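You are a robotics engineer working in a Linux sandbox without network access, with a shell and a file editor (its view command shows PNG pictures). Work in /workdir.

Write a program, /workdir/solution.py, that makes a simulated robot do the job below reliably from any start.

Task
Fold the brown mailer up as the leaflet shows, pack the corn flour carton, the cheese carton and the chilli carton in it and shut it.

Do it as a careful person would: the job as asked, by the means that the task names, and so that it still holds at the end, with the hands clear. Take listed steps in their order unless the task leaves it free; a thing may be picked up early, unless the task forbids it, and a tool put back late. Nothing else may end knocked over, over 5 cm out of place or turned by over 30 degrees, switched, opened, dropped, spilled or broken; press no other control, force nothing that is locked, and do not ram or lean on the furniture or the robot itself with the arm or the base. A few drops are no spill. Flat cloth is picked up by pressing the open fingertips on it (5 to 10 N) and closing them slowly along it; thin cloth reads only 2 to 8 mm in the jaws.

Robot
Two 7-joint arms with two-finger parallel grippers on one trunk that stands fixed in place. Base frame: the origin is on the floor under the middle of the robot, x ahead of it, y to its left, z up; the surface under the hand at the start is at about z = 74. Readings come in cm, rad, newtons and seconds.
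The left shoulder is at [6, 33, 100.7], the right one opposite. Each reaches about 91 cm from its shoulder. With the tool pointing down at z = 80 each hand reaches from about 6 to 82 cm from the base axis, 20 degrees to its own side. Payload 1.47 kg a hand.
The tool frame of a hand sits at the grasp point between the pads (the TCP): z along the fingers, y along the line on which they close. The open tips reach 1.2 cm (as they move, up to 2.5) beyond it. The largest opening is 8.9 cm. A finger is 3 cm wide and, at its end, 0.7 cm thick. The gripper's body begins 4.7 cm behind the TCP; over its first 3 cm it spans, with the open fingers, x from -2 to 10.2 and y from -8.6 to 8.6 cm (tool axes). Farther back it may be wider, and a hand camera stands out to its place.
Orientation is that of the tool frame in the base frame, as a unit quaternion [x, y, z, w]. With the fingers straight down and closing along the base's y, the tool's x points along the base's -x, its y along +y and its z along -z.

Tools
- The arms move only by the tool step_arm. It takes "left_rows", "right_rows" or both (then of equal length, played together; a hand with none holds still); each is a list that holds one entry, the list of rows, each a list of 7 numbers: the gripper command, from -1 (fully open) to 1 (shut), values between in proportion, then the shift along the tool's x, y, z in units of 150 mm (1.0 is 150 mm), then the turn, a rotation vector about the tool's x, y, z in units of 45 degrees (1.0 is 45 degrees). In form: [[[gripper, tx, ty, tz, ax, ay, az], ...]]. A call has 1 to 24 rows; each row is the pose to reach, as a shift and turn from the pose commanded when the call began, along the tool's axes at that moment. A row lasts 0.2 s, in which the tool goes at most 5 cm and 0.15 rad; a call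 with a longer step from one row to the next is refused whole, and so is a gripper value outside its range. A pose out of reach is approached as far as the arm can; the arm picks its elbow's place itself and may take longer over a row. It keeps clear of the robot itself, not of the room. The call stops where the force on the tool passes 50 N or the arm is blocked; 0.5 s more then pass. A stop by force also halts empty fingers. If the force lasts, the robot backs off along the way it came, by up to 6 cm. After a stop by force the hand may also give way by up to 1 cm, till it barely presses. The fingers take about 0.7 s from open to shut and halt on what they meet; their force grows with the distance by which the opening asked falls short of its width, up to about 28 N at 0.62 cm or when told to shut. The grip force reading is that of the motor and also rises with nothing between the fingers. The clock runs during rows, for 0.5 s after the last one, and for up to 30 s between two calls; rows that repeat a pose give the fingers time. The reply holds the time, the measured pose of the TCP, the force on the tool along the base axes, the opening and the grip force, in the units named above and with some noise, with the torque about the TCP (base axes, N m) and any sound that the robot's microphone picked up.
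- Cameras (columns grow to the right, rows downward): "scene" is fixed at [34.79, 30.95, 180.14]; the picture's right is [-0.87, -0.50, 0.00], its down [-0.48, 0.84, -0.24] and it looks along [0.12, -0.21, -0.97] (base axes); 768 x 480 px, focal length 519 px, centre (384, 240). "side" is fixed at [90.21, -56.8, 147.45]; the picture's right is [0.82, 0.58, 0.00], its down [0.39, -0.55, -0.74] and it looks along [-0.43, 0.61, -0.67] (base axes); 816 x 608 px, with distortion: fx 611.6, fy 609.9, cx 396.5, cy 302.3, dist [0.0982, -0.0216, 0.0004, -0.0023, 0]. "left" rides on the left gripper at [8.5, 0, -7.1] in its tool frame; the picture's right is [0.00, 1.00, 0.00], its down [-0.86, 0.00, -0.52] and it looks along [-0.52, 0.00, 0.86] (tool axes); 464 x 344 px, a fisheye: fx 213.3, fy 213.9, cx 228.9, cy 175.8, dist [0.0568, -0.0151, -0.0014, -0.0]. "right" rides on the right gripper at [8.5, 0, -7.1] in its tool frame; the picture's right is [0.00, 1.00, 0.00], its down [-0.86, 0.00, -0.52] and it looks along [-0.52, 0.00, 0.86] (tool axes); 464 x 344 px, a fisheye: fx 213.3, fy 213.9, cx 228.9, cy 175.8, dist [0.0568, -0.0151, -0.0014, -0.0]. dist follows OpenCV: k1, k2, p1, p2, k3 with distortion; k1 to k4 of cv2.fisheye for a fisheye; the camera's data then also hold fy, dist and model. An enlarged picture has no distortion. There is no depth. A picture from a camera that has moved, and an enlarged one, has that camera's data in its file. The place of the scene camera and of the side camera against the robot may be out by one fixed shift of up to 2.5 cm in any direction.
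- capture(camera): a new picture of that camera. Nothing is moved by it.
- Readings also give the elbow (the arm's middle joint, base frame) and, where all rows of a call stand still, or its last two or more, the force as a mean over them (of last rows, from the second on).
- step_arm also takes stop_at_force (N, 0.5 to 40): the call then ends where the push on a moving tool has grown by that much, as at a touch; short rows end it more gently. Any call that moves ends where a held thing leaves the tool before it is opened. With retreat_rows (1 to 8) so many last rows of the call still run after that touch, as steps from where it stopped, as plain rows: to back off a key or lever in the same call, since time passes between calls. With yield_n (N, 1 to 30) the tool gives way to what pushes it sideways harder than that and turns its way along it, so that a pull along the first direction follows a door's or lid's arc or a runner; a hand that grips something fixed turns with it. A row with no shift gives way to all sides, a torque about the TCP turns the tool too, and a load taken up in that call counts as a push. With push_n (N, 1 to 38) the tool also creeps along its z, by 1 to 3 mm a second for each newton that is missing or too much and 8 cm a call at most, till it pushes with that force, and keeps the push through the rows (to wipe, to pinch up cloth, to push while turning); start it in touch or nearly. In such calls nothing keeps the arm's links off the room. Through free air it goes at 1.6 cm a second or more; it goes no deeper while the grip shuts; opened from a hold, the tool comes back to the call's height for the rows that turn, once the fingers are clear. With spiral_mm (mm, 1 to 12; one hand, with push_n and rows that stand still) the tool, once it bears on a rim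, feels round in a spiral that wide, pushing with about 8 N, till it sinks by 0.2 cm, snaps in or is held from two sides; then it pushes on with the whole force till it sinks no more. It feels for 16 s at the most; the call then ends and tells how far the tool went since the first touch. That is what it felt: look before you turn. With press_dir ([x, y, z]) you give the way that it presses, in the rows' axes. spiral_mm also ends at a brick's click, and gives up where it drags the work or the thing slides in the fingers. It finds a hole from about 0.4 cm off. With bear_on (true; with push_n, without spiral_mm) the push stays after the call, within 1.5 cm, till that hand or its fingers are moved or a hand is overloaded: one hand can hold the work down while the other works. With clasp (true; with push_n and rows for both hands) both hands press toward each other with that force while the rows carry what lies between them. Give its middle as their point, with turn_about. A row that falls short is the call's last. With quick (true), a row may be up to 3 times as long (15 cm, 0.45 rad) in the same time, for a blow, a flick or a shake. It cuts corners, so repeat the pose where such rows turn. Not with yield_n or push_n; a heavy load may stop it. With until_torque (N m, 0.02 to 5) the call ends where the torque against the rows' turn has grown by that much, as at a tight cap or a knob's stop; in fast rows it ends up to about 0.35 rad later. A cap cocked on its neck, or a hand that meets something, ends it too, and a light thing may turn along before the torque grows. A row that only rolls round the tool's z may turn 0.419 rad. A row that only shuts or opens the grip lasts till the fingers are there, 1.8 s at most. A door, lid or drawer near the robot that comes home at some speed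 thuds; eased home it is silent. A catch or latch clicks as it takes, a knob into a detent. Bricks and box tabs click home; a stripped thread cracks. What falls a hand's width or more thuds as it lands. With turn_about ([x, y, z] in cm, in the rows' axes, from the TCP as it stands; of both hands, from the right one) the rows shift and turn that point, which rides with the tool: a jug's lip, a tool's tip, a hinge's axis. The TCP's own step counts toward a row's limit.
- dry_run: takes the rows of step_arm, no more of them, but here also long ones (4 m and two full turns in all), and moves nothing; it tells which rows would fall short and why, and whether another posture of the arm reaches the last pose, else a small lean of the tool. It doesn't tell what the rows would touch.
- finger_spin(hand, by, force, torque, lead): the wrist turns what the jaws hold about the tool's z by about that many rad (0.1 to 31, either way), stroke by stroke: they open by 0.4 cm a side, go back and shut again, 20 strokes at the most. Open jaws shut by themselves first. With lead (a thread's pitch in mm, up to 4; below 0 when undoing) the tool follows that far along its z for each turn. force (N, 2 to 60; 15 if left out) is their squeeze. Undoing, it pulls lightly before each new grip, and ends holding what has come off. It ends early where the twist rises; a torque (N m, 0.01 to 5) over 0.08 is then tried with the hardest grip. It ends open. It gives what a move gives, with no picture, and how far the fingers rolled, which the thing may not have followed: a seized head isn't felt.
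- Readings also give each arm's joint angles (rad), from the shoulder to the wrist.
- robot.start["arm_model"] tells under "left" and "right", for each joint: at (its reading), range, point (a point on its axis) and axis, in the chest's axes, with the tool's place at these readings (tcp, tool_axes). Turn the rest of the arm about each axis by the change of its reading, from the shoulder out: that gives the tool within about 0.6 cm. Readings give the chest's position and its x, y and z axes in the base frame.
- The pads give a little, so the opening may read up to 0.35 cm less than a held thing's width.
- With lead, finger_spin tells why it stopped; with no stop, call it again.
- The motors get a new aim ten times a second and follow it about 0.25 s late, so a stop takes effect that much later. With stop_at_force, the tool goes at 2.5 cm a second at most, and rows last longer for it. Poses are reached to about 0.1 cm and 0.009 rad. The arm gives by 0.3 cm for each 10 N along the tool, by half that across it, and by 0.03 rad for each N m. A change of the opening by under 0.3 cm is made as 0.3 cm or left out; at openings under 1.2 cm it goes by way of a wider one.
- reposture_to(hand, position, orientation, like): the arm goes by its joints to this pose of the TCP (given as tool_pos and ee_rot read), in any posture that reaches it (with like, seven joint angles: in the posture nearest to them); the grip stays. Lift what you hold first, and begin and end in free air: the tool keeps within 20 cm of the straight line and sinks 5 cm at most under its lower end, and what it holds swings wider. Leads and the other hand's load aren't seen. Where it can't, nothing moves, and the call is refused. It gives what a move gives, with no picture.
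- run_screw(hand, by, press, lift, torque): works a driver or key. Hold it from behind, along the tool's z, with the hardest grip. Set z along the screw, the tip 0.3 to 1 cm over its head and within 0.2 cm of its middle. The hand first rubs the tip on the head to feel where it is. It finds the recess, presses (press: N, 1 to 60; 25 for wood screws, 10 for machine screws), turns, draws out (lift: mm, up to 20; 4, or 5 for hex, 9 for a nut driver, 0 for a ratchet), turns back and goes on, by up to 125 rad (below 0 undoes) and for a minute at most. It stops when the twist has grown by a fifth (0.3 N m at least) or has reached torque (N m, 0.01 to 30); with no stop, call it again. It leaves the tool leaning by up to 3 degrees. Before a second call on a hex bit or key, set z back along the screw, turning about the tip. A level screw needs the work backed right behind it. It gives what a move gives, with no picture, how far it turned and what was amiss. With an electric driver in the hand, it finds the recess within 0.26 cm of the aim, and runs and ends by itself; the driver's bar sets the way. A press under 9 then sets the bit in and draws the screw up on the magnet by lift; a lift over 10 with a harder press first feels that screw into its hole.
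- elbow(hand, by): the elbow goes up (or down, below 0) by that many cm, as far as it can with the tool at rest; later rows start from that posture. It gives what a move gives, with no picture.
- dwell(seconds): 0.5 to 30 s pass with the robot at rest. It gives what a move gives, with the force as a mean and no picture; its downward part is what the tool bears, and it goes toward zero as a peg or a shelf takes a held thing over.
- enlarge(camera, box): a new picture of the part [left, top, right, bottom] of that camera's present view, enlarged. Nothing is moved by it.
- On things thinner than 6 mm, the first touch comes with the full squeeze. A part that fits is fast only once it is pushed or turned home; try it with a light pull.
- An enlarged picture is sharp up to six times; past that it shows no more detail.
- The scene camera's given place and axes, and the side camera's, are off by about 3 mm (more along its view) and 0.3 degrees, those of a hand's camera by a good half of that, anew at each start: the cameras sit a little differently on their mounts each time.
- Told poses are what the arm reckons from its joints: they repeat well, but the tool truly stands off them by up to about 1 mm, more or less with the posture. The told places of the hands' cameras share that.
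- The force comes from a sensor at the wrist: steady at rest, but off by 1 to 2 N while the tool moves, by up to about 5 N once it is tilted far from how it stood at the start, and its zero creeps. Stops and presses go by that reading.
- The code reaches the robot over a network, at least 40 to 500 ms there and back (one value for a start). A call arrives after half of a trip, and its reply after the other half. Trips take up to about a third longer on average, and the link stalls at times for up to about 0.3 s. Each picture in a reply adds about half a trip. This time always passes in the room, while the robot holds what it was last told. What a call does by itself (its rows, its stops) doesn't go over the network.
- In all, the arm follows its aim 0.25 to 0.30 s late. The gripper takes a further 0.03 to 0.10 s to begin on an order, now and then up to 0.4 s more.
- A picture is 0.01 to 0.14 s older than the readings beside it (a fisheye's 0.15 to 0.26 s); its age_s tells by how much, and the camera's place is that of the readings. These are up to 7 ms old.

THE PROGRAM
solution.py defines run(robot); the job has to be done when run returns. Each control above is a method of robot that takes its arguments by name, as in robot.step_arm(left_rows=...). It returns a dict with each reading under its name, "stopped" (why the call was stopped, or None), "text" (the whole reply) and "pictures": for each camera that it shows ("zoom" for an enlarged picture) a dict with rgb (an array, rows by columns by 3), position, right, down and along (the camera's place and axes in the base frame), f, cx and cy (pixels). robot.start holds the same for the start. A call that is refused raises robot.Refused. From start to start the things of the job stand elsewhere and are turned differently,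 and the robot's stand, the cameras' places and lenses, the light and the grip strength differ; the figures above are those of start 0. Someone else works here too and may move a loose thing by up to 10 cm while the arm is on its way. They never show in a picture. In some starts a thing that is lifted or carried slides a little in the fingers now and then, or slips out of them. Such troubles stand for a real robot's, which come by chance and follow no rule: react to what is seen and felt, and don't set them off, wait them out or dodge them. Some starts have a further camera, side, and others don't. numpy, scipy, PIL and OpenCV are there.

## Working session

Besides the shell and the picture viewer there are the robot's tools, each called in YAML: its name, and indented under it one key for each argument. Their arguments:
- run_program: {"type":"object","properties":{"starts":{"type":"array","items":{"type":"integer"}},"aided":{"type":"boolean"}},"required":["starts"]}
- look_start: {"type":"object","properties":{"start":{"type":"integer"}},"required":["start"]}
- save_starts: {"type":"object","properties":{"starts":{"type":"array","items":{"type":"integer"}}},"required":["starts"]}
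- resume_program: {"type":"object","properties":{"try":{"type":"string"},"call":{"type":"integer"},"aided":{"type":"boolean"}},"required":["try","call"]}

Start 0 reads:
time_s: 0.0
left_tool_pos: [58.82, 30.4, 100.41]
left_ee_rot: [-0.001, 1.0, 0.0, 0.0]
left_force: [0.0, 0.0, 0.0]
left_torque: [0.0, 0.0, 0.0]
left_width: 8.89
left_gripper_force: 0.1
left_joint angles: [2.08, -0.592, -1.709, 1.684, -0.597, 1.4, -2.681]
left_elbow: [18.8, 45.31, 124.61]
right_tool_pos: [41.86, -19.71, 102.39]
right_ee_rot: [0.0, 1.0, 0.0, 0.0]
right_force: [0.0, 0.0, 0.0]
right_torque: [0.0, 0.0, 0.0]
right_width: 8.89
right_gripper_force: 0.1
right_joint angles: [1.403, -0.539, -0.852, 2.187, -0.407, 1.351, -2.421]
right_elbow: [7.9, -45.5, 127.6]
chest position: [0.01, -0.0, 100.71]
chest axes: [[1.0, 0.0004, 0.0], [-0.0004, 1.0, 0.0], [0.0, 0.0, 1.0]]
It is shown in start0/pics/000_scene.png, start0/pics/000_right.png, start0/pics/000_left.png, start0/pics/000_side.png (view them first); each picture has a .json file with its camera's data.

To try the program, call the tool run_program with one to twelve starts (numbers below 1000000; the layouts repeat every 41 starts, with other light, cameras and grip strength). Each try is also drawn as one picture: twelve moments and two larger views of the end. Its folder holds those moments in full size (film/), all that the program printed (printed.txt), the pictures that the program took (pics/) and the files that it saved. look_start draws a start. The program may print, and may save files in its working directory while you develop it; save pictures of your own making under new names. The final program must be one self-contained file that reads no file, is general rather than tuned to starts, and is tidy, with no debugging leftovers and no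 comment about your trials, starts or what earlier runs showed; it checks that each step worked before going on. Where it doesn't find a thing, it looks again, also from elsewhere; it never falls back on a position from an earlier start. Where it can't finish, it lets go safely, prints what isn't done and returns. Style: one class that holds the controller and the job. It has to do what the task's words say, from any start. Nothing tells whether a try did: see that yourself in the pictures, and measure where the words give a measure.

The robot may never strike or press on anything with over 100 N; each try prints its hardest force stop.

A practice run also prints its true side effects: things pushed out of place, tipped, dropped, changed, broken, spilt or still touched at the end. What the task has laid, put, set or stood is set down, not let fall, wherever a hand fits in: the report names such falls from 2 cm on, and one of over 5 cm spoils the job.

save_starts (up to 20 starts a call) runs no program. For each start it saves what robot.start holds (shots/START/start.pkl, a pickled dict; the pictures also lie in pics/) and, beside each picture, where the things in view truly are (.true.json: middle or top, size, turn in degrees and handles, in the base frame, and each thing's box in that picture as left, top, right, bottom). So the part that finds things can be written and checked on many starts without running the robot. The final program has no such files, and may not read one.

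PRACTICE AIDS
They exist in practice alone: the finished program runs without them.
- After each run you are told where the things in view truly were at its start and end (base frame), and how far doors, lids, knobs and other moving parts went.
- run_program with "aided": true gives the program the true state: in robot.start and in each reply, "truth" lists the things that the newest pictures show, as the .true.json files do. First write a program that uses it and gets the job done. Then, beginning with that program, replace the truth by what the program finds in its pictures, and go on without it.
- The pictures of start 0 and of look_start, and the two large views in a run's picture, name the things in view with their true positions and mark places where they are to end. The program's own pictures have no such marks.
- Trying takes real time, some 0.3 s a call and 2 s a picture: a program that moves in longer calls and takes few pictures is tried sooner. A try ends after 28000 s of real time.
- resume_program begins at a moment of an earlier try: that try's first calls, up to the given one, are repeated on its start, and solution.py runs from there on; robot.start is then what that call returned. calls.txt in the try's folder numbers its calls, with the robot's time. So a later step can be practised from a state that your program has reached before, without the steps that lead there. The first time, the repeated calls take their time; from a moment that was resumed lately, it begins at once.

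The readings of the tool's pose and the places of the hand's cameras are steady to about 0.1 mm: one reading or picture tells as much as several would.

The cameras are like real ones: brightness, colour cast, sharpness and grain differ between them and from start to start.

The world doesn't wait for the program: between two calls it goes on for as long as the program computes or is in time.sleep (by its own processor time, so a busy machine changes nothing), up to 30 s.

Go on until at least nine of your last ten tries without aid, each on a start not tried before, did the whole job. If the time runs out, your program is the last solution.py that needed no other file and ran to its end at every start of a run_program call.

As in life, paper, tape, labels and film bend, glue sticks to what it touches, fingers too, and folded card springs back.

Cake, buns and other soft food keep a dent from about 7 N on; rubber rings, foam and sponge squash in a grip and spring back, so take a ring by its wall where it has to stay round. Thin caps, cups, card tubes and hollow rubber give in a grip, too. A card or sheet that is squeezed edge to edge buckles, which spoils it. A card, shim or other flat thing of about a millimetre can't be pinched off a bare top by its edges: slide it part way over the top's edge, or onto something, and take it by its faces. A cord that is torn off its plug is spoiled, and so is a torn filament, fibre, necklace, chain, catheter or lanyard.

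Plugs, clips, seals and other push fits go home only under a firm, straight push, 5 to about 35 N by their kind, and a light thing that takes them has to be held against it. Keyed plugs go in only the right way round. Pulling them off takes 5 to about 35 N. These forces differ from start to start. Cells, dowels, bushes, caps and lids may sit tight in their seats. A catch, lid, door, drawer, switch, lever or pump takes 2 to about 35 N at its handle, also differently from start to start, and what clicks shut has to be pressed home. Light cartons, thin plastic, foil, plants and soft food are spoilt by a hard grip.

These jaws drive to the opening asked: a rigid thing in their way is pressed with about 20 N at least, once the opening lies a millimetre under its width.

```bash
cd /workdir; ls -laR . | head -60; cat start0/pics/*.json | head -150; nproc; free -g; python3 -c "import cv2, scipy, numpy; print(cv2.__version__, scipy.__version__, numpy.__version__)"
```

```text
.:
total 16
drwxr-xr-x  4 agent agent 4096 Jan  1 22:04 .
drwxr-xr-x 22 root  root  4096 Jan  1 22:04 ..
drwxr-xr-x  2 agent agent 4096 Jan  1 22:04 pics
drwxr-xr-x  3 agent agent 4096 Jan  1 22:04 start0

./pics:
total 8
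drwxr-xr-x 2 agent agent 4096 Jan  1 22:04 .
drwxr-xr-x 4 agent agent 4096 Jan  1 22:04 ..

./start0:
total 12
drwxr-xr-x 3 agent agent 4096 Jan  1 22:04 .
drwxr-xr-x 4 agent agent 4096 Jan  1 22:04 ..
drwxr-xr-x 2 agent agent 4096 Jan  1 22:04 pics

./start0/pics:
total 1632
drwxr-xr-x 2 agent agent   4096 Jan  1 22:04 .
drwxr-xr-x 3 agent agent   4096 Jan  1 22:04 ..
-rw-r--r-- 1 agent agent    268 Jan  1  1970 000_left.json
-rw-r--r-- 1 agent agent 254973 Jan  1  1970 000_left.png
-rw-r--r-- 1 agent agent    268 Jan  1  1970 000_right.json
-rw-r--r-- 1 agent agent 224866 Jan  1  1970 000_right.png
-rw-r--r-- 1 agent agent    196 Jan  1  1970 000_scene.json
-rw-r--r-- 1 agent agent 527781 Jan  1  1970 000_scene.png
-rw-r--r-- 1 agent agent    273 Jan  1  1970 000_side.json
-rw-r--r-- 1 agent agent 630972 Jan  1  1970 000_side.png
{"position": [50.28, 30.39, 107.59], "right": [-0.0039, 1.0, 0.0004], "down": [0.8562, 0.0031, 0.5167], "along": [0.5167, 0.0023, -0.8562], "f": 213.3, "cx": 228.9, "cy": 175.8, "fy": 213.9, "dist": [0.0568, -0.0151, -0.0014, -0.0], "model": "fisheye", "age_s": 0.195}{"position": [33.41, -19.63, 109.46], "right": [-0.0027, 1.0, 0.0001], "down": [0.8567, 0.0023, 0.5159], "along": [0.5159, 0.0015, -0.8567], "f": 213.3, "cx": 228.9, "cy": 175.8, "fy": 213.9, "dist": [0.0568, -0.0151, -0.0014, -0.0], "model": "fisheye", "age_s": 0.18}{"position": [34.79, 30.95, 180.14], "right": [-0.868, -0.4965, 0.0], "down": [-0.4815, 0.8417, -0.2445], "along": [0.1214, -0.2122, -0.9697], "f": 519.0, "cx": 384.0, "cy": 240.0, "age_s": 0.088}{"position": [90.21, -56.8, 147.45], "right": [0.8176, 0.5758, 0.0], "down": [0.3852, -0.5469, -0.7433], "along": [-0.428, 0.6077, -0.6689], "f": 611.6, "cx": 396.5, "cy": 302.3, "fy": 609.9, "dist": [0.0982, -0.0216, 0.0004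, -0.0023, 0], "model": "radial", "age_s": 0.088}2
               total        used        free      shared  buff/cache   available
Mem:               3           0           3           0           0           3
Swap:              0           0           0
4.12.0 1.16.1 2.3.5
```

View /workdir/start0/pics/000_scene.png

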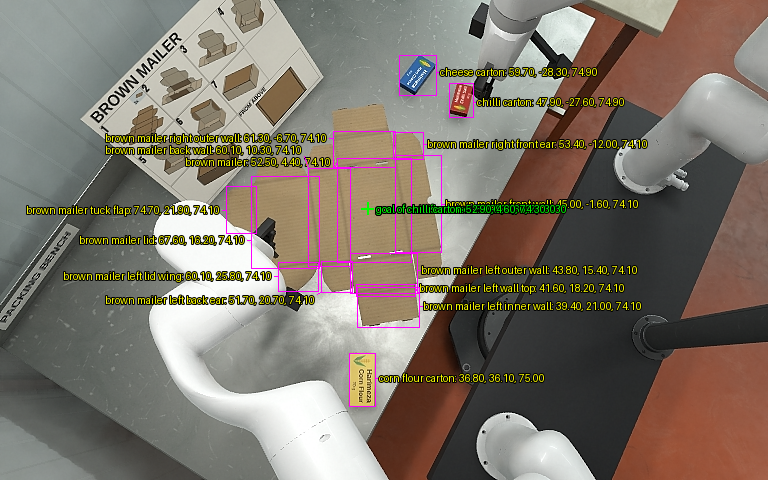

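View /workdir/start0/pics/000_side.png

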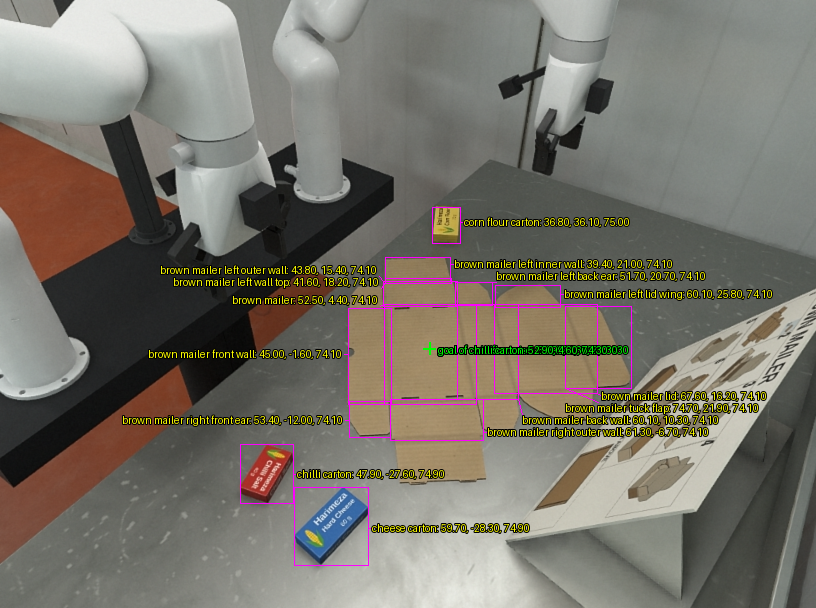

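View /workdir/start0/pics/000_left.png

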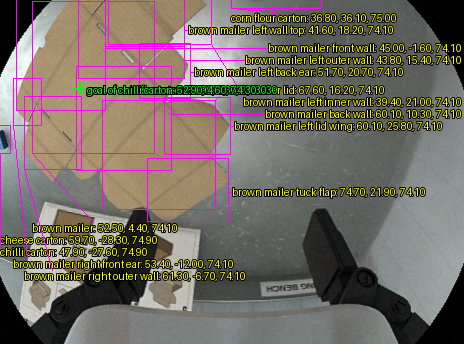

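View /workdir/start0/pics/000_right.png

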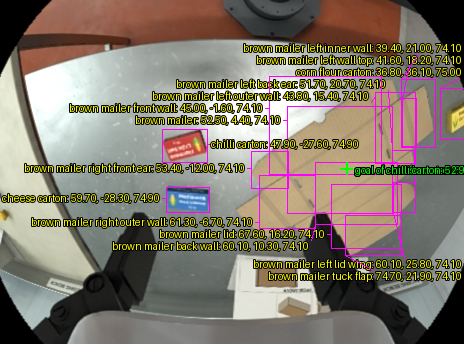

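save_starts:
  starts: [0,1,2,3,4,5,6,7,8,9,10,11,12,13,14,15,16,17,18,19]

```text
shots/0: start.pkl, pics/000_scene.true.json, pics/000_right.true.json, pics/000_left.true.json, pics/000_side.true.json
shots/1: start.pkl, pics/000_scene.true.json, pics/000_right.true.json, pics/000_left.true.json, pics/000_side.true.json
shots/2: start.pkl, pics/000_scene.true.json, pics/000_right.true.json, pics/000_left.true.json, pics/000_side.true.json
shots/3: start.pkl, pics/000_scene.true.json, pics/000_right.true.json, pics/000_left.true.json, pics/000_side.true.json
shots/4: start.pkl, pics/000_scene.true.json, pics/000_right.true.json, pics/000_left.true.json, pics/000_side.true.json
shots/5: start.pkl, pics/000_scene.true.json, pics/000_right.true.json, pics/000_left.true.json, pics/000_side.true.json
shots/6: start.pkl, pics/000_scene.true.json, pics/000_right.true.json, pics/000_left.true.json, pics/000_side.true.json
shots/7: start.pkl, pics/000_scene.true.json, pics/000_right.true.json, pics/000_left.true.json, pics/000_side.true.json
shots/8: start.pkl, pics/000_scene.true.json, pics/000_right.true.json, pics/000_left.true.json, pics/000_side.true.json
shots/9: start.pkl, pics/000_scene.true.json, pics/000_right.true.json, pics/000_left.true.json, pics/000_side.true.json
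shots/10: start.pkl, pics/000_scene.true.json, pics/000_right.true.json, pics/000_left.true.json, pics/000_side.true.json
shots/11: start.pkl, pics/000_scene.true.json, pics/000_right.true.json, pics/000_left.true.json, pics/000_side.true.json
shots/12: start.pkl, pics/000_scene.true.json, pics/000_right.true.json, pics/000_left.true.json, pics/000_side.true.json
shots/13: start.pkl, pics/000_scene.true.json, pics/000_right.true.json, pics/000_left.true.json, pics/000_side.true.json
shots/14: start.pkl, pics/000_scene.true.json, pics/000_right.true.json, pics/000_left.true.json, pics/000_side.true.json
shots/15: start.pkl, pics/000_scene.true.json, pics/000_right.true.json, pics/000_left.true.json, pics/000_side.true.json
shots/16: start.pkl, pics/000_scene.true.json, pics/000_right.true.json, pics/000_left.true.json, pics/000_side.true.json
shots/17: start.pkl, pics/000_scene.true.json, pics/000_right.true.json, pics/000_left.true.json, pics/000_side.true.json
shots/18: start.pkl, pics/000_scene.true.json, pics/000_right.true.json, pics/000_left.true.json, pics/000_side.true.json
shots/19: start.pkl, pics/000_scene.true.json, pics/000_right.true.json, pics/000_left.true.json, pics/000_side.true.json
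```

```bash
cd /workdir; cat > solution.py <<'E'
import pickle
def run(robot):
    print({k:(v if k not in ('pictures',) else list(v)) for k,v in robot.start.items()})
    r=robot.enlarge(camera="scene", box=[70,0,330,210])
    print(r['text'])
    r=robot.enlarge(camera="scene", box=[80,70,208,198])
    r=robot.enlarge(camera="scene", box=[140,0,268,128])
    r=robot.enlarge(camera="scene", box=[200,0,328,128])
    r=robot.enlarge(camera="scene", box=[170,70,298,198])
    r=robot.enlarge(camera="scene", box=[210,90,460,340])
    r=robot.enlarge(camera="side", box=[330,240,640,500])
    print(r['pictures']['zoom']['rgb'].shape, {k:v for k,v in r['pictures']['zoom'].items() if k!='rgb'})
E
```

```text
(no output)
```

run_program:
  starts: [0]
  aided: true

```text
start 0: the program ran to its end; ended at 1 s after 7 calls; force stops 0; side effects: none; picture: runs/002_start0/film.png
truly, at the start (base frame, cm): brown mailer middle [52.5, 4.4, 74.1], turned -52.0 degrees; corn flour carton middle [36.8, 36.1, 75.0], turned 119.0 degrees; brown mailer inside top [52.9, 4.6, 74.3], turned -52.0 degrees; cheese carton middle [59.7, -28.3, 74.9], turned 85.0 degrees; chilli carton middle [47.9, -27.6, 74.9], turned -75.0 degrees; brown mailer left lid wing middle [60.1, 25.8, 74.1], turned to 0.0 degrees (shut 90.0, open 0.0); brown mailer left back ear middle [51.7, 20.7, 74.1], turned to 0.0 degrees (shut 90.0, open 0.0); brown mailer lid middle [67.6, 16.2, 74.1], turned to -0.0 degrees (shut 90.0, open 0.0); brown mailer right front ear middle [53.4, -12.0, 74.1], turned to -0.0 degrees (shut 90.0, open 0.0); brown mailer tuck flap middle [74.7, 21.9, 74.1], turned to -0.0 degrees (shut 90.0, open 0.0); brown mailer back wall middle [60.1, 10.3,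 74.1], turned to -0.0 degrees (shut 90.0, open 0.0); brown mailer front wall middle [45.0, -1.6, 74.1], turned to 0.0 degrees (shut 90.0, open 0.0); brown mailer left wall top middle [41.6, 18.2, 74.1], turned to 0.0 degrees (shut 90.0, open 0.0); brown mailer left outer wall middle [43.8, 15.4, 74.1], turned to 0.0 degrees (shut 90.0, open 0.0); brown mailer left inner wall middle [39.4, 21.0, 74.1], turned to 0.0 degrees (shut 90.0, open 0.0); brown mailer right outer wall middle [61.3, -6.7, 74.1], turned to 0.0 degrees (shut 90.0, open 0.0)
truly, at the end (base frame, cm): brown mailer middle [52.5, 4.4, 74.1], turned -52.0 degrees; corn flour carton middle [36.8, 36.1, 75.0], turned 119.0 degrees; brown mailer inside top [52.9, 4.6, 74.3], turned -52.0 degrees; cheese carton middle [59.7, -28.3, 74.9], turned 85.0 degrees; chilli carton middle [47.9, -27.6, 74.9], turned -75.0 degrees; brown mailer left lid wing middle [60.1, 25.8, 74.1], turned to 0.0 degrees (shut 90.0, open 0.0); brown mailer left back ear middle [51.7, 20.7, 74.1], turned to 0.0 degrees (shut 90.0, open 0.0); brown mailer lid middle [67.6, 16.2, 74.1], turned to -0.0 degrees (shut 90.0, open 0.0); brown mailer right front ear middle [53.4, -12.0, 74.1], turned to -0.0 degrees (shut 90.0, open 0.0); brown mailer tuck flap middle [74.7, 21.9, 74.1], turned to -0.0 degrees (shut 90.0, open 0.0); brown mailer back wall middle [60.1, 10.3, 74.1], turned to -0.0 degrees (shut 90.0, open 0.0); brown mailer front wall middle [45.0, -1.6, 74.1], turned to 0.0 degrees (shut 90.0, open 0.0); brown mailer left wall top middle [41.6, 18.2, 74.1], turned to 0.0 degrees (shut 90.0, open 0.0); brown mailer left outer wall middle [43.8, 15.4, 74.1], turned to 0.0 degrees (shut 90.0, open 0.0); brown mailer left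 inner wall middle [39.4, 21.0, 74.1], turned to 0.0 degrees (shut 90.0, open 0.0); brown mailer right outer wall middle [61.3, -6.7, 74.1], turned to 0.0 degrees (shut 90.0, open 0.0)
truly, parts that move: brown mailer left lid wing turns from 90 (shut) to 0 (open) degrees: 0 at the start, 0 to 0 on the way, 0 at the end; brown mailer left back ear turns from 90 (shut) to 0 (open) degrees: 0 at the start, 0 to 0 on the way, 0 at the end; brown mailer lid turns from 90 (shut) to 0 (open) degrees: -0 at the start, -0 to -0 on the way, -0 at the end; brown mailer right front ear turns from 90 (shut) to 0 (open) degrees: -0 at the start, -0 to -0 on the way, -0 at the end; brown mailer tuck flap turns from 90 (shut) to 0 (open) degrees: -0 at the start, -0 to -0 on the way, -0 at the end; brown mailer back wall turns from 90 (shut) to 0 (open) degrees: -0 at the start, -0 to -0 on the way, -0 at the end; brown mailer front wall turns from 90 (shut) to 0 (open) degrees: 0 at the start, 0 to 0 on the way, 0 at the end; brown mailer left wall top turns from 90 (shut) to 0 (open) degrees: 0 at the start, 0 to 0 on the way, 0 at the end
 [90.0, 0.0]}, {'name': 'brown mailer left outer wall', 'centre': [43.8, 15.4, 74.1], 'moves': 'turns', 'axis': [0.78, 0.62, 0.0], 'pivot': [45.8, 12.9, 74.1], 'now': 0.0, 'shut_open': [90.0, 0.0]}, {'name': 'brown mailer left inner wall', 'centre': [39.4, 21.0, 74.1], 'handles': [[37.9, 22.9, 74.1]], 'moves': 'turns', 'axis': [0.78, 0.62, 0.0], 'pivot': [41.4, 18.5, 74.1], 'now': 0.0, 'shut_open': [90.0, 0.0]}, {'name': 'brown mailer right outer wall', 'centre': [61.3, -6.7, 74.1], 'moves': 'turns', 'axis': [-0.78, -0.62, 0.0], 'pivot': [59.3, -4.1, 74.1], 'now': 0.0, 'shut_open': [90.0, 0.0]}], 'pictures': ['scene', 'right', 'left', 'side'],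 'arm_model': {'left': {'at': [2.08113, -0.59219, -1.70938, 1.68354, -0.5962, 1.3994, -2.68135], 'range': [[-3.05433, 3.05433], [-2.02458, 2.05949], [-3.05433, 3.05433], [-0.05236, 3.15905], [-3.05433, 3.05433], [-1.65806, 3.10669], [-3.05433, 3.05433]], 'point': [[6.0, 33.0, 0.0], [6.0, 33.0, 0.0], [13.99, 47.27, 24.31], [18.82, 45.26, 23.9], [51.99, 33.73, 24.4], [51.99, 33.73, 24.4], [58.81, 30.37, 14.71]], 'axis': [[0.0, 0.0, -1.0], [0.8725, -0.4885, 0.0], [-0.2727, -0.4871, -0.8297], [0.2809, 0.7845, -0.5529], [-0.8836, 0.4362, 0.17], [0.4427, 0.8967, 0.0006], [-0.0008, -0.0003, 1.0]], 'slides': [False, False, False, False, False, False, False], 'tcp': [58.82, 30.37, -0.27], 'tool_axes': [[-1.0, -0.0016, -0.0008], [-0.0016, 1.0, 0.0003], [0.0008, 0.0003, -1.0]]}, 'right': {'at': [1.40237, -0.53843, -0.8512, 2.18602, -0.40614, 1.35001, -2.42042], 'range': [[-3.05433, 3.05433], [-2.02458, 2.05949], [-3.05433, 3.05433], [-0.05236, 3.15905], [-3.05433, 3.05433], [-1.65806, 3.10669], [-3.05433, 3.05433]], 'point': [[6.0, -33.0, 0.0], [6.0, -33.0, 0.0], [3.48, -47.81, 25.15], [7.87, -45.55, 26.93], [36.16, -24.74, 26.36], [36.16, -24.74, 26.36], [41.86, -19.72, 16.65]], 'axis': [[0.0, 0.0, 1.0], [-0.9859, 0.1675, 0.0], [-0.0859, -0.5056, 0.8585], [-0.5416, 0.7469, 0.3857], [0.7325, 0.6445, -0.2195], [-0.6605, 0.7508, 0.0002], [-0.0005, -0.0002, -1.0]], 'slides': [False, False, False, False, False, False, False], 'tcp': [41.85, -19.73, 1.67], 'tool_axes': [[-1.0, -0.0003, 0.0005], [-0.0003, 1.0, -0.0002], [-0.0005, -0.0002, -1.0]]}}}
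2.29 times; it has an f, cx and cy of its own
(606, 816, 3) {'position': array([ 90.21, -56.8 , 147.45]), 'right': array([0.8176, 0.5758, 0.    ]), 'down': array([ 0.3852, -0.5469, -0.7433]), 'along': array([-0.428 ,  0.6077, -0.6689]), 'f': 1433.7, 'cx': 203.7, 'cy': 146.0, 'age_s': 0.09}
```

```bash
cd /workdir; ls -R runs | head -50; cat shots/0/pics/000_scene.true.json; echo; cat runs/002_start0/calls.txt; head -c 2500 runs/002_start0/printed.txt
```

```text
runs:
002_start0

runs/002_start0:
calls.txt
film
film.png
pics
printed.txt
solution.py

runs/002_start0/film:
00_0s.png
01_0s.png
02_0s.png
03_0s.png
04_0s.png
05_0s.png
06_1s.png
07_1s.png
08_1s.png
09_1s.png
10_1s.png
11_1s.png

runs/002_start0/pics:
000_left.json
000_left.png
000_right.json
000_right.png
000_scene.json
000_scene.png
000_side.json
000_side.png
001_zoom.json
001_zoom.png
002_zoom.json
002_zoom.png
003_zoom.json
003_zoom.png
004_zoom.json
004_zoom.png
005_zoom.json
005_zoom.png
006_zoom.json
006_zoom.png
007_zoom.json
007_zoom.png
{"time_s": 0.0, "things": [{"name": "brown mailer", "centre": [52.5, 4.4, 74.1], "size": [21.6, 12.8, 0.3], "yaw": -52.0, "tilt": 0, "foot_top_z": [74.0, 74.3], "box": [337, 158, 411, 262]}, {"name": "corn flour carton", "centre": [36.8, 36.1, 75.0], "size": [10.0, 5.0, 2.0], "yaw": 119.0, "tilt": 0, "foot_top_z": [74.0, 76.0], "box": [349, 353, 375, 406]}, {"name": "brown mailer inside", "top": [52.9, 4.6, 74.3], "size": [17.2, 10.1], "yaw": -52.0}, {"name": "cheese carton", "centre": [59.7, -28.3, 74.9], "size": [8.5, 4.5, 1.8], "yaw": 85.0, "tilt": 0, "foot_top_z": [74.0, 75.8], "box": [399, 55, 436, 95]}, {"name": "chilli carton", "centre": [47.9, -27.6, 74.9], "size": [7.0, 4.0, 1.8], "yaw": -75.0, "tilt": 0, "foot_top_z": [74.0, 75.8], "box": [449, 83, 473, 117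]}, {"name": "brown mailer left lid wing", "centre": [60.1, 25.8, 74.1], "handles": [[59.7, 28.5, 74.1]], "moves": "turns", "axis": [0.78, 0.62, 0.0], "pivot": [61.4, 23.7, 74.1], "now": 0.0, "shut_open": [90.0, 0.0], "box": [278, 262, 318, 291]}, {"name": "brown mailer left back ear", "centre": [51.7, 20.7, 74.1], "handles": [[50.0, 22.3, 74.1]], "moves": "turns", "axis": [0.78, 0.62, 0.0], "pivot": [53.7, 18.6, 74.1], "now": 0.0, "shut_open": [90.0, 0.0], "box": [321, 261, 352, 292]}, {"name": "brown mailer lid", "centre": [67.6, 16.2, 74.1], "moves": "turns", "axis": [0.62, -0.78, 0.0], "pivot": [62.7, 12.4, 74.1], "now": -0.0, "shut_open": [90.0, 0.0], "box": [251, 176, 319, 268]}, {"name": "brown mailer right front ear", "centre": [53.4, -12.0, 74.1], "handles": [[55.1, -13.6, 74.1]], "moves": "turns", "axis": [-0.78, -0.62, 0.0], "pivot": [51.4, -9.9, 74.1], "now": -0.0, "shut_open": [90.0, 0.0], "box": [393, 132, 423, 159]}, {"name": "brown mailer tuck flap", "centre": [74.7, 21.9, 74.1], "handles": [[76.4, 23.2, 74.1]], "moves": "turns", "axis": [0.62, -0.78, 0.0], "pivot": [72.4, 20.1, 74.1], "now": -0.0, "shut_open": [90.0, 0.0], "box": [226, 186, 256, 233]}, {"name": "brown mailer back wall", "centre": [60.1, 10.3, 74.1], "moves": "turns", "axis": [0.62, -0.78, 0.0], "pivot": [57.6, 8.3, 74.1], "now": -0.0, "shut_open": [90.0, 0.0], "box": [308, 168, 350, 266]}, {"name": "brown mailer front wall", "centre": [45.0, -1.6, 74.1], "moves": "turns", "axis": [-0.62, 0.78, 0.0], "pivot": [47.5, 0.4, 74.1], "now": 0.0, "shut_open": [90.0, 0.0], "box": [395, 155, 441, 252]}, {"name": "brown mailer left wall top", "centre": [41.6, 18.2, 74.1], "moves": "turns", "axis": [0.78, 0.62, 0.0], "pivot": [41.8, 18.0, 74.1], "now": 0.0, "shut_open": [90.0, 0.0], "box": [356, 284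, 415, 296]}, {"name": "brown mailer left outer wall", "centre": [43.8, 15.4, 74.1], "moves": "turns", "axis": [0.78, 0.62, 0.0], "pivot": [45.8, 12.9, 74.1], "now": 0.0, "shut_open": [90.0, 0.0], "box": [350, 253, 417, 293]}, {"name": "brown mailer left inner wall", "centre": [39.4, 21.0, 74.1], "handles": [[37.9, 22.9, 74.1]], "moves": "turns", "axis": [0.78, 0.62, 0.0], "pivot": [41.4, 18.5, 74.1], "now": 0.0, "shut_open": [90.0, 0.0], "box": [357, 287, 419, 327]}, {"name": "brown mailer right outer wall", "centre": [61.3, -6.7, 74.1], "moves": "turns", "axis": [-0.78, -0.62, 0.0], "pivot": [59.3, -4.1, 74.1], "now": 0.0, "shut_open": [90.0, 0.0], "box": [333, 131, 395, 167]}]}
1 0.1 s enlarge
2 0.2 s enlarge
3 0.3 s enlarge
4 0.4 s enlarge
5 0.6 s enlarge
6 0.7 s enlarge
7 0.8 s enlarge
{'stopped': None, 'text': 'time_s: 0.0\nleft_tool_pos: [58.82, 30.4, 100.41]\nleft_ee_rot: [-0.001, 1.0, 0.0, 0.0]\nleft_force: [0.0, 0.0, 0.0]\nleft_torque: [0.0, 0.0, 0.0]\nleft_width: 8.89\nleft_gripper_force: 0.1\nleft_joint angles: [2.08, -0.592, -1.709, 1.684, -0.597, 1.4, -2.681]\nleft_elbow: [18.8, 45.31, 124.61]\nright_tool_pos: [41.86, -19.71, 102.39]\nright_ee_rot: [0.0, 1.0, 0.0, 0.0]\nright_force: [0.0, 0.0, 0.0]\nright_torque: [0.0, 0.0, 0.0]\nright_width: 8.89\nright_gripper_force: 0.1\nright_joint angles: [1.403, -0.539, -0.852, 2.187, -0.407, 1.351, -2.421]\nright_elbow: [7.9, -45.5, 127.6]\nchest position: [0.01, -0.0, 100.71]\nchest axes: [[1.0, 0.0004, 0.0], [-0.0004, 1.0, 0.0], [0.0, 0.0, 1.0]]', 'time_s': 0.0, 'left_tool_pos': [58.82, 30.4, 100.41], 'left_ee_rot': [-0.001, 1.0, 0.0, 0.0], 'left_force': [0.0, 0.0, 0.0], 'left_torque': [0.0, 0.0, 0.0], 'left_width': 8.89, 'left_gripper_force': 0.1, 'left_joint angles': [2.08, -0.592, -1.709, 1.684, -0.597, 1.4, -2.681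], 'left_elbow': [18.8, 45.31, 124.61], 'right_tool_pos': [41.86, -19.71, 102.39], 'right_ee_rot': [0.0, 1.0, 0.0, 0.0], 'right_force': [0.0, 0.0, 0.0], 'right_torque': [0.0, 0.0, 0.0], 'right_width': 8.89, 'right_gripper_force': 0.1, 'right_joint angles': [1.403, -0.539, -0.852, 2.187, -0.407, 1.351, -2.421], 'right_elbow': [7.9, -45.5, 127.6], 'chest position': [0.01, -0.0, 100.71], 'chest axes': [[1.0, 0.0004, 0.0], [-0.0004, 1.0, 0.0], [0.0, 0.0, 1.0]], 'truth': [{'name': 'brown mailer', 'centre': [52.5, 4.4, 74.1], 'size': [21.6, 12.8, 0.3], 'yaw': -52.0, 'tilt': 0, 'foot_top_z': [74.0, 74.3]}, {'name': 'corn flour carton', 'centre': [36.8, 36.1, 75.0], 'size': [10.0, 5.0, 2.0], 'yaw': 119.0, 'tilt': 0, 'foot_top_z': [74.0, 76.0]}, {'name': 'brown mailer inside', 'top': [52.9, 4.6, 74.3], 'size': [17.2, 10.1], 'yaw': -52.0}, {'name': 'cheese carton', 'centre': [59.7, -28.3, 74.9], 'size': [8.5, 4.5, 1.8], 'yaw': 85.0, 'tilt': 0, 'foot_top_z': [74.0, 75.8]}, {'name': 'chilli carton', 'centre': [47.9, -27.6, 74.9], 'size': [7.0, 4.0, 1.8], 'yaw': -75.0, 'tilt': 0, 'foot_top_z': [74.0, 75.8]}, {'name': 'brown mailer left lid wing', 'centre': [60.1, 25.8, 74.1], 'handles': [[59.7, 28.5, 74.1]], 'moves': 'turns', 'axis': [0.78, 0.62, 0.0], 'pivot': [61.4, 23.7, 74.1], 'now': 0.0, 'shut_open': [90.0, 0.0]}, {'name': 'brown mailer left back ear', 'centre': [51.7, 20.7, 74.1], 'handles': [[50.0, 22.3, 74.1]], 'moves': 'turns', 'axis': [0.78, 0.62, 0.0], 'pivot': [53.7, 18.6, 7
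```

View /workdir/runs/002_start0/pics/001_zoom.png

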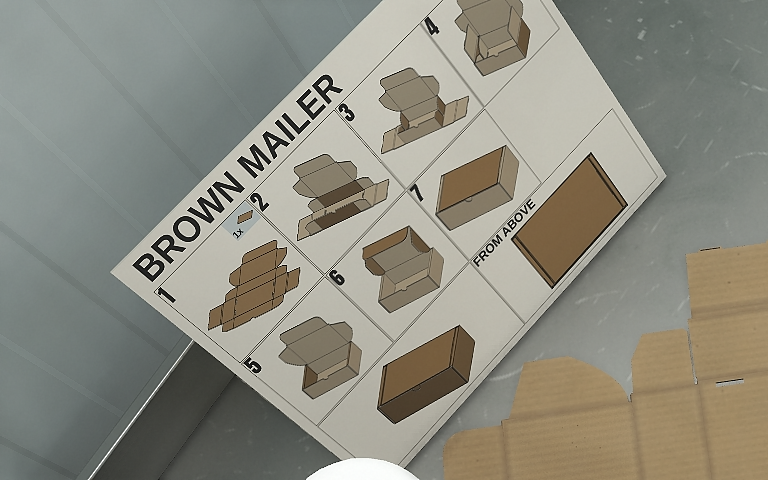

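View /workdir/runs/002_start0/pics/006_zoom.png

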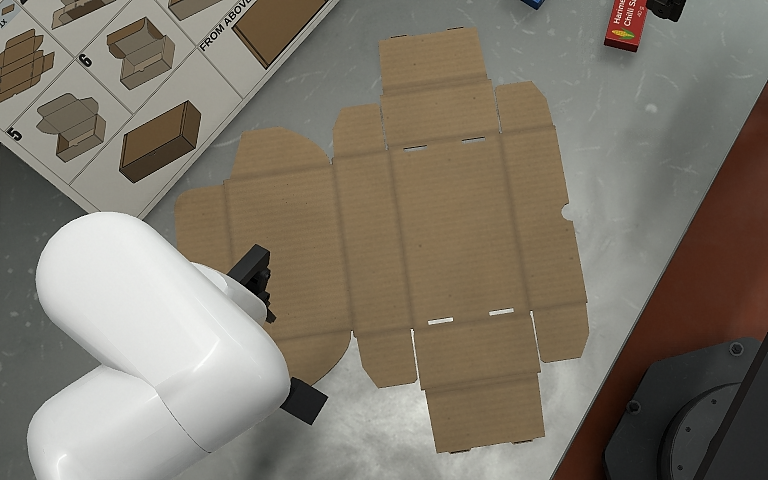

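View /workdir/runs/002_start0/pics/007_zoom.png

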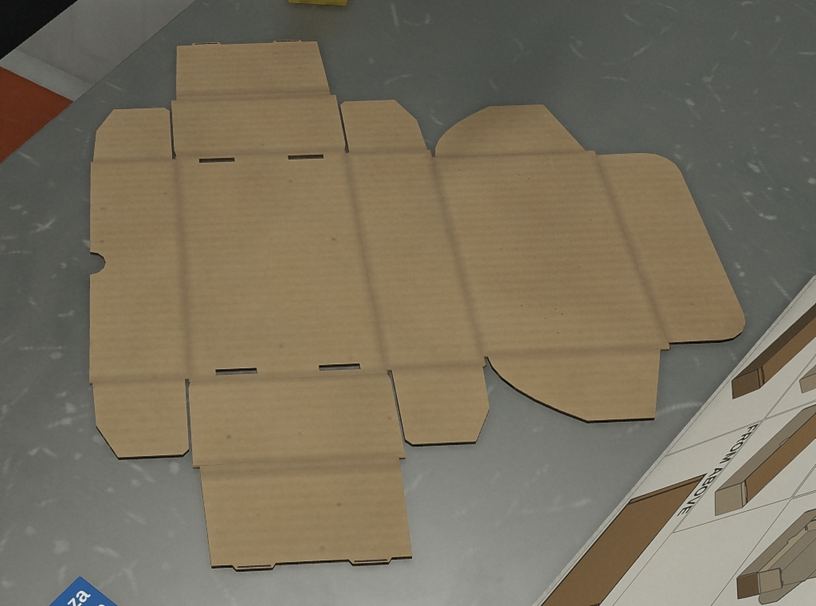

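View /workdir/runs/002_start0/film.png

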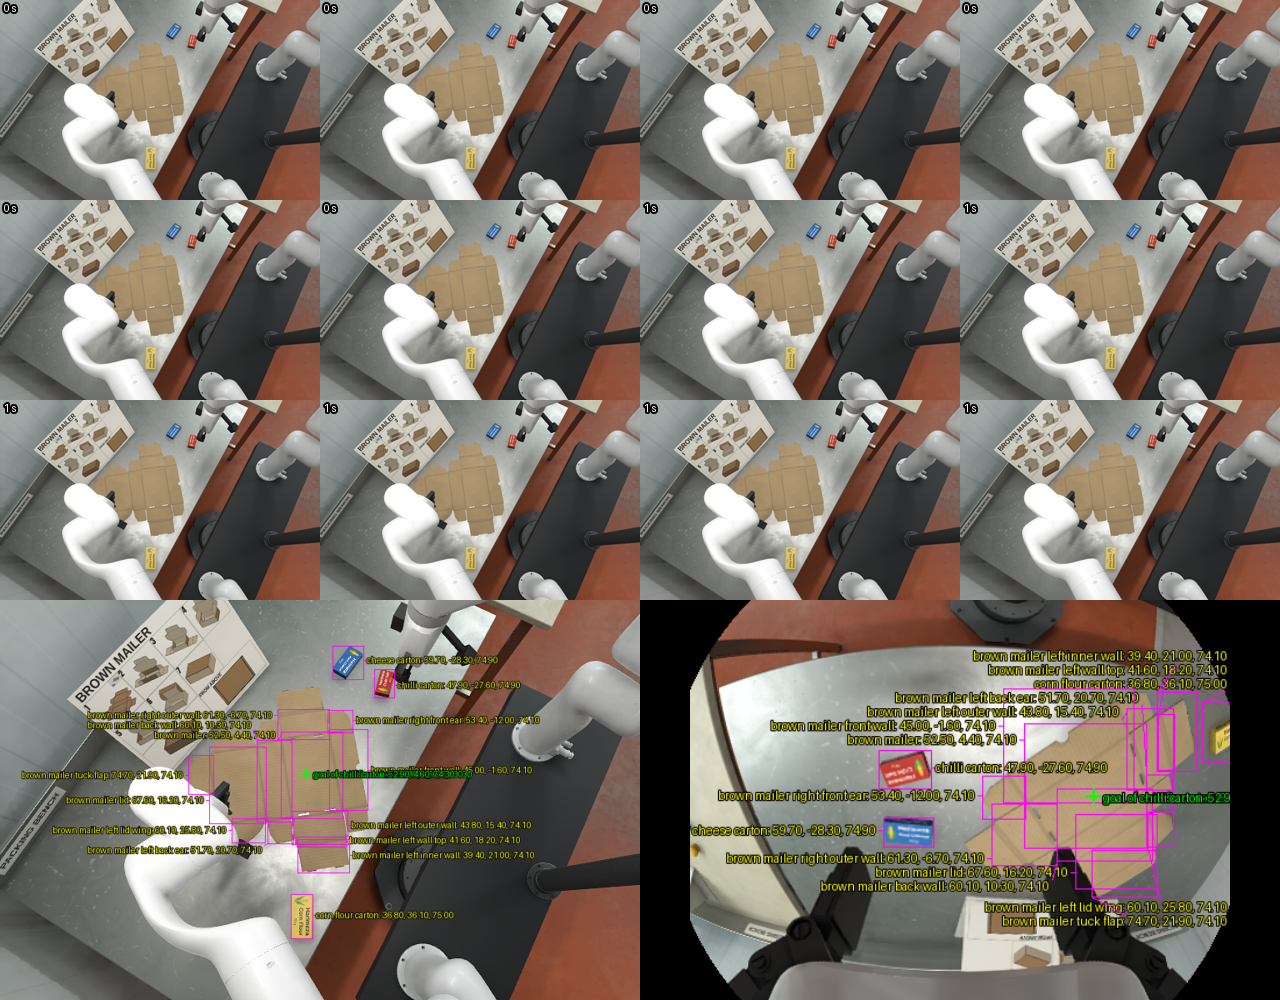

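```bash
cd /workdir; mkdir -p v; cat > mont.py <<'E'
import sys, cv2, numpy as np
def mont(files, out, cols=3, scale=1.0, labels=None):
    ims=[cv2.imread(f) if isinstance(f,str) else f for f in files]
    ims=[cv2.resize(i,None,fx=scale,fy=scale,interpolation=cv2.INTER_AREA if scale<1 else cv2.INTER_CUBIC) for i in ims]
    h=max(i.shape[0] for i in ims); w=max(i.shape[1] for i in ims)
    rows=(len(ims)+cols-1)//cols
    M=np.zeros((rows*h,cols*w,3),np.uint8)
    for k,i in enumerate(ims):
        r,c=divmod(k,cols); M[r*h:r*h+i.shape[0],c*w:c*w+i.shape[1]]=i
        t=labels[k] if labels else (files[k].split('/')[-1] if isinstance(files[k],str) else str(k))
        cv2.putText(M,t,(c*w+3,r*h+14),0,0.45,(0,0,0),3); cv2.putText(M,t,(c*w+3,r*h+14),0,0.45,(0,255,255),1)
    cv2.imwrite(out,M)
if __name__=='__main__':
    mont(sys.argv[4:],sys.argv[1],int(sys.argv[2]),float(sys.argv[3]))
E
python3 -c "
from mont import *
mont([f'shots/{i}/pics/000_scene.png' for i in range(1,13)],'v/a.png',3,0.7,[str(i) for i in range(1,13)])
import glob
fs=[f'runs/002_start0/pics/00{i}_zoom.png' for i in (2,3,4,5)]
ims=[]
for f in fs:
    im=cv2.imread(f); M=cv2.getRotationMatrix2D((im.shape[1]/2,im.shape[0]/2),-45,1.0); ims.append(cv2.warpAffine(im,M,(im.shape[1],im.shape[0])))
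mont(ims,'v/b.png',2,1.0)
"
python3 - <<'E'
import json,glob,pickle
for i in range(20):
    T={}
    for f in glob.glob(f'/workdir/shots/{i}/pics/*.true.json'):
        for t in json.load(open(f))['things']: T[t['name']]=t
    s=pickle.load(open(f'/workdir/shots/{i}/start.pkl','rb'))
    print(i, [ (n.replace('brown ',''),t.get('centre',t.get('top')),t['size'],t['yaw']) for n,t in T.items() if 'size' in t], list(s['pictures']), s['left_tool_pos'], s['right_tool_pos'], s['chest position'])
E
```

```text
0 [('mailer', [52.5, 4.4, 74.1], [21.6, 12.8, 0.3], -52.0), ('corn flour carton', [36.8, 36.1, 75.0], [10.0, 5.0, 2.0], 119.0), ('mailer inside', [52.9, 4.6, 74.3], [17.2, 10.1], -52.0), ('cheese carton', [59.7, -28.3, 74.9], [8.5, 4.5, 1.8], 85.0), ('chilli carton', [47.9, -27.6, 74.9], [7.0, 4.0, 1.8], -75.0)] ['scene', 'right', 'left', 'side'] [58.82, 30.4, 100.41] [41.86, -19.71, 102.39] [0.01, -0.0, 100.71]
1 [('mailer', [37.4, 3.9, 74.1], [21.6, 12.8, 0.3], -63.0), ('corn flour carton', [51.4, 34.2, 75.0], [10.0, 5.0, 2.0], -164.0), ('mailer inside', [37.8, 4.1, 74.3], [17.2, 10.1], -63.0), ('cheese carton', [41.0, -23.9, 74.9], [8.5, 4.5, 1.8], 165.0), ('chilli carton', [30.5, -31.6, 74.9], [7.0, 4.0, 1.8], 166.0)] ['scene', 'right', 'left', 'side'] [44.44, 12.87, 104.43] [48.89, -24.71, 100.9] [-0.0, -0.02, 100.7]
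2 [('mailer', [51.6, 3.9, 74.1], [21.6, 12.8, 0.3], -150.0), ('corn flour carton', [45.0, 40.5, 75.0], [10.0, 5.0, 2.0], 86.0), ('mailer inside', [51.8, 3.5, 74.3], [17.2, 10.1], -150.0), ('cheese carton', [40.2, -34.5, 74.9], [8.5, 4.5, 1.8], 27.0), ('chilli carton', [36.3, -20.8, 74.9], [7.0, 4.0, 1.8], 55.0)] ['scene', 'right', 'left', 'side'] [43.93, 14.62, 105.82] [40.45, -22.44, 103.38] [-0.01, -0.01, 100.7]
3 [('mailer', [42.4, -6.5, 74.1], [21.6, 12.8, 0.3], -107.0), ('corn flour carton', [59.8, 26.0, 75.0], [10.0, 5.0, 2.0], 57.0), ('mailer inside', [42.8, -6.6, 74.3], [17.2, 10.1], -107.0), ('cheese carton', [47.6, -34.3, 74.9], [8.5, 4.5, 1.8], -83.0), ('chilli carton', [62.5, -44.9, 74.9], [7.0, 4.0, 1.8], 7.0)] ['scene', 'right', 'left', 'side'] [38.92, 4.01, 104.86] [42.44, -32.35, 101.52] [0.01, 0.01, 100.71]
4 [('mailer', [50.1, 6.3, 74.1], [21.6, 12.8, 0.3], -76.0), ('corn flour carton', [52.9, 39.4, 75.0], [10.0, 5.0, 2.0], -48.0), ('mailer inside', [50.5, 6.4, 74.3], [17.2, 10.1], -76.0), ('cheese carton', [46.7, -38.4, 74.9], [8.5, 4.5, 1.8], 112.0), ('chilli carton', [64.1, -35.6, 74.9], [7.0, 4.0, 1.8], -41.0)] ['scene', 'right', 'left', 'side'] [42.1, 19.18, 108.14] [54.86, -28.56, 97.2] [0.03, -0.0, 100.69]
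5 [('mailer', [50.5, -0.4, 74.1], [21.6, 12.8, 0.3], -91.0), ('corn flour carton', [55.0, 45.3, 75.0], [10.0, 5.0, 2.0], 151.0), ('mailer inside', [50.9, -0.4, 74.3], [17.2, 10.1], -91.0), ('cheese carton', [57.3, -39.1, 74.9], [8.5, 4.5, 1.8], 90.0), ('chilli carton', [67.8, -29.7, 74.9], [7.0, 4.0, 1.8], -7.0)] ['scene', 'right', 'left', 'side'] [44.7, 11.89, 99.63] [42.95, -17.33, 107.07] [0.0, 0.02, 100.7]
6 [('mailer', [51.4, 10.6, 74.1], [21.6, 12.8, 0.3], -93.0), ('corn flour carton', [52.4, 47.3, 75.0], [10.0, 5.0, 2.0], 92.0), ('mailer inside', [51.8, 10.6, 74.3], [17.2, 10.1], -93.0), ('cheese carton', [47.2, -25.0, 74.9], [8.5, 4.5, 1.8], 36.0), ('chilli carton', [69.6, -19.0, 74.9], [7.0, 4.0, 1.8], -163.0)] ['scene', 'right', 'left', 'side'] [42.36, 24.97, 103.43] [54.5, -22.21, 97.46] [0.01, 0.01, 100.7]
7 [('mailer', [37.2, 10.0, 74.1], [21.6, 12.8, 0.3], -68.0), ('corn flour carton', [43.6, 39.1, 75.0], [10.0, 5.0, 2.0], -10.0), ('mailer inside', [37.5, 10.1, 74.3], [17.2, 10.1], -68.0), ('cheese carton', [35.0, -21.2, 74.9], [8.5, 4.5, 1.8], -58.0), ('chilli carton', [60.0, -31.4, 74.9], [7.0, 4.0, 1.8], -48.0)] ['scene', 'right', 'left', 'side'] [39.89, 23.44, 106.49] [37.78, -10.49, 107.29] [-0.0, -0.02, 100.71]
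8 [('mailer', [45.7, 7.2, 74.1], [21.6, 12.8, 0.3], -52.0), ('corn flour carton', [48.2, 50.8, 75.0], [10.0, 5.0, 2.0], 64.0), ('mailer inside', [46.0, 7.4, 74.3], [17.2, 10.1], -52.0), ('cheese carton', [50.1, -28.1, 74.9], [8.5, 4.5, 1.8], 129.0), ('chilli carton', [64.9, -16.7, 74.9], [7.0, 4.0, 1.8], 27.0)] ['scene', 'right', 'left', 'side'] [57.95, 32.29, 98.87] [43.28, -16.41, 105.41] [0.0, 0.0, 100.71]
9 [('mailer', [46.0, -2.4, 74.1], [21.6, 12.8, 0.3], -70.0), ('corn flour carton', [32.0, 27.5, 75.0], [10.0, 5.0, 2.0], 108.0), ('mailer inside', [46.3, -2.2, 74.3], [17.2, 10.1], -70.0), ('cheese carton', [36.6, -41.3, 74.9], [8.5, 4.5, 1.8], 128.0), ('chilli carton', [59.8, -36.6, 74.9], [7.0, 4.0, 1.8], -162.0)] ['scene', 'right', 'left', 'side'] [45.55, 8.2, 104.81] [40.34, -34.39, 103.86] [-0.01, 0.0, 100.71]
10 [('mailer', [44.3, 1.8, 74.1], [21.6, 12.8, 0.3], -72.0), ('corn flour carton', [35.7, 42.6, 75.0], [10.0, 5.0, 2.0], -15.0), ('mailer inside', [44.7, 1.9, 74.3], [17.2, 10.1], -72.0), ('cheese carton', [49.7, -40.9, 74.9], [8.5, 4.5, 1.8], -131.0), ('chilli carton', [35.0, -40.7, 74.9], [7.0, 4.0, 1.8], -51.0)] ['scene', 'right', 'left', 'side'] [44.54, 12.64, 101.25] [40.62, -22.19, 108.25] [0.01, -0.0, 100.7]
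11 [('mailer', [43.5, 8.6, 74.1], [21.6, 12.8, 0.3], -77.0), ('corn flour carton', [60.3, 38.4, 75.0], [10.0, 5.0, 2.0], 141.0), ('mailer inside', [43.9, 8.7, 74.3], [17.2, 10.1], -77.0), ('cheese carton', [49.1, -24.3, 74.9], [8.5, 4.5, 1.8], -29.0), ('chilli carton', [32.9, -24.1, 74.9], [7.0, 4.0, 1.8], 76.0)] ['scene', 'right', 'left', 'side'] [42.68, 17.91, 100.97] [43.67, -15.33, 101.64] [0.0, -0.02, 100.71]
12 [('mailer', [47.6, -5.0, 74.1], [21.6, 12.8, 0.3], -103.0), ('corn flour carton', [51.3, 31.9, 75.0], [10.0, 5.0, 2.0], 40.0), ('mailer inside', [47.9, -5.1, 74.3], [17.2, 10.1], -103.0), ('cheese carton', [46.0, -37.6, 74.9], [8.5, 4.5, 1.8], -8.0), ('chilli carton', [75.0, -25.9, 74.9], [7.0, 4.0, 1.8], 178.0)] ['scene', 'right', 'left', 'side'] [38.5, 7.02, 105.94] [48.43, -27.47, 97.8] [0.02, 0.0, 100.69]
13 [('mailer', [54.9, 18.2, 74.1], [21.6, 12.8, 0.3], 120.0), ('corn flour carton', [52.8, 45.7, 75.0], [10.0, 5.0, 2.0], -44.0), ('mailer inside', [54.5, 18.0, 74.3], [17.2, 10.1], 120.0), ('cheese carton', [48.8, -28.0, 74.9], [8.5, 4.5, 1.8], 76.0), ('chilli carton', [62.0, -14.3, 74.9], [7.0, 4.0, 1.8], 51.0)] ['scene', 'right', 'left', 'side'] [40.8, 21.79, 108.23] [38.64, -6.19, 105.98] [-0.01, 0.0, 100.69]
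14 [('mailer', [57.3, 11.0, 74.1], [21.6, 12.8, 0.3], -80.0), ('corn flour carton', [49.6, 41.7, 75.0], [10.0, 5.0, 2.0], 20.0), ('mailer inside', [57.7, 11.1, 74.3], [17.2, 10.1], -80.0), ('cheese carton', [48.5, -21.5, 74.9], [8.5, 4.5, 1.8], -108.0), ('chilli carton', [74.1, -12.2, 74.9], [7.0, 4.0, 1.8], -25.0)] ['scene', 'right', 'left', 'side'] [42.05, 27.94, 104.76] [45.39, -8.93, 101.43] [-0.01, -0.0, 100.7]
15 [('mailer', [52.4, 12.1, 74.1], [21.6, 12.8, 0.3], 169.0), ('corn flour carton', [39.7, 40.1, 75.0], [10.0, 5.0, 2.0], -75.0), ('mailer inside', [52.4, 11.7, 74.3], [17.2, 10.1], 169.0), ('cheese carton', [46.0, -26.0, 74.9], [8.5, 4.5, 1.8], -68.0), ('chilli carton', [57.4, -36.8, 74.9], [7.0, 4.0, 1.8], 46.0)] ['scene', 'right', 'left', 'side'] [39.78, 23.64, 106.28] [43.63, -15.36, 106.85] [-0.01, 0.01, 100.71]
16 [('mailer', [43.4, 6.3, 74.1], [21.6, 12.8, 0.3], -76.0), ('corn flour carton', [42.2, 40.0, 75.0], [10.0, 5.0, 2.0], 149.0), ('mailer inside', [43.8, 6.4, 74.3], [17.2, 10.1], -76.0), ('cheese carton', [46.7, -33.1, 74.9], [8.5, 4.5, 1.8], 70.0), ('chilli carton', [58.7, -27.4, 74.9], [7.0, 4.0, 1.8], -131.0)] ['scene', 'right', 'left', 'side'] [37.39, 11.59, 107.6] [43.2, -16.57, 104.81] [0.01, -0.01, 100.7]
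17 [('mailer', [44.8, 0.6, 74.1], [21.6, 12.8, 0.3], -114.0), ('corn flour carton', [62.3, 35.2, 75.0], [10.0, 5.0, 2.0], 110.0), ('mailer inside', [45.1, 0.4, 74.3], [17.2, 10.1], -114.0), ('cheese carton', [46.9, -28.7, 74.9], [8.5, 4.5, 1.8], 103.0), ('chilli carton', [62.9, -30.5, 74.9], [7.0, 4.0, 1.8], -167.0)] ['scene', 'right', 'left', 'side'] [44.16, 13.64, 100.73] [40.38, -22.63, 104.69] [-0.01, -0.0, 100.69]
18 [('mailer', [56.8, -7.9, 74.1], [21.6, 12.8, 0.3], -103.0), ('corn flour carton', [66.6, 30.0, 75.0], [10.0, 5.0, 2.0], -110.0), ('mailer inside', [57.2, -8.0, 74.3], [17.2, 10.1], -103.0), ('cheese carton', [49.0, -44.7, 74.9], [8.5, 4.5, 1.8], 32.0), ('chilli carton', [65.8, -32.1, 74.9], [7.0, 4.0, 1.8], -26.0)] ['scene', 'right', 'left', 'side'] [38.84, 4.83, 108.0] [44.69, -37.39, 108.1] [-0.01, 0.0, 100.7]
19 [('mailer', [42.0, -1.0, 74.1], [21.6, 12.8, 0.3], -56.0), ('corn flour carton', [46.1, 29.9, 75.0], [10.0, 5.0, 2.0], -137.0), ('mailer inside', [42.3, -0.7, 74.3], [17.2, 10.1], -56.0), ('cheese carton', [36.1, -26.1, 74.9], [8.5, 4.5, 1.8], 166.0), ('chilli carton', [49.9, -30.0, 74.9], [7.0, 4.0, 1.8], 159.0)] ['scene', 'right', 'left', 'side'] [45.23, 9.76, 100.41] [45.29, -26.37, 101.45] [-0.0, 0.0, 100.71]
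```

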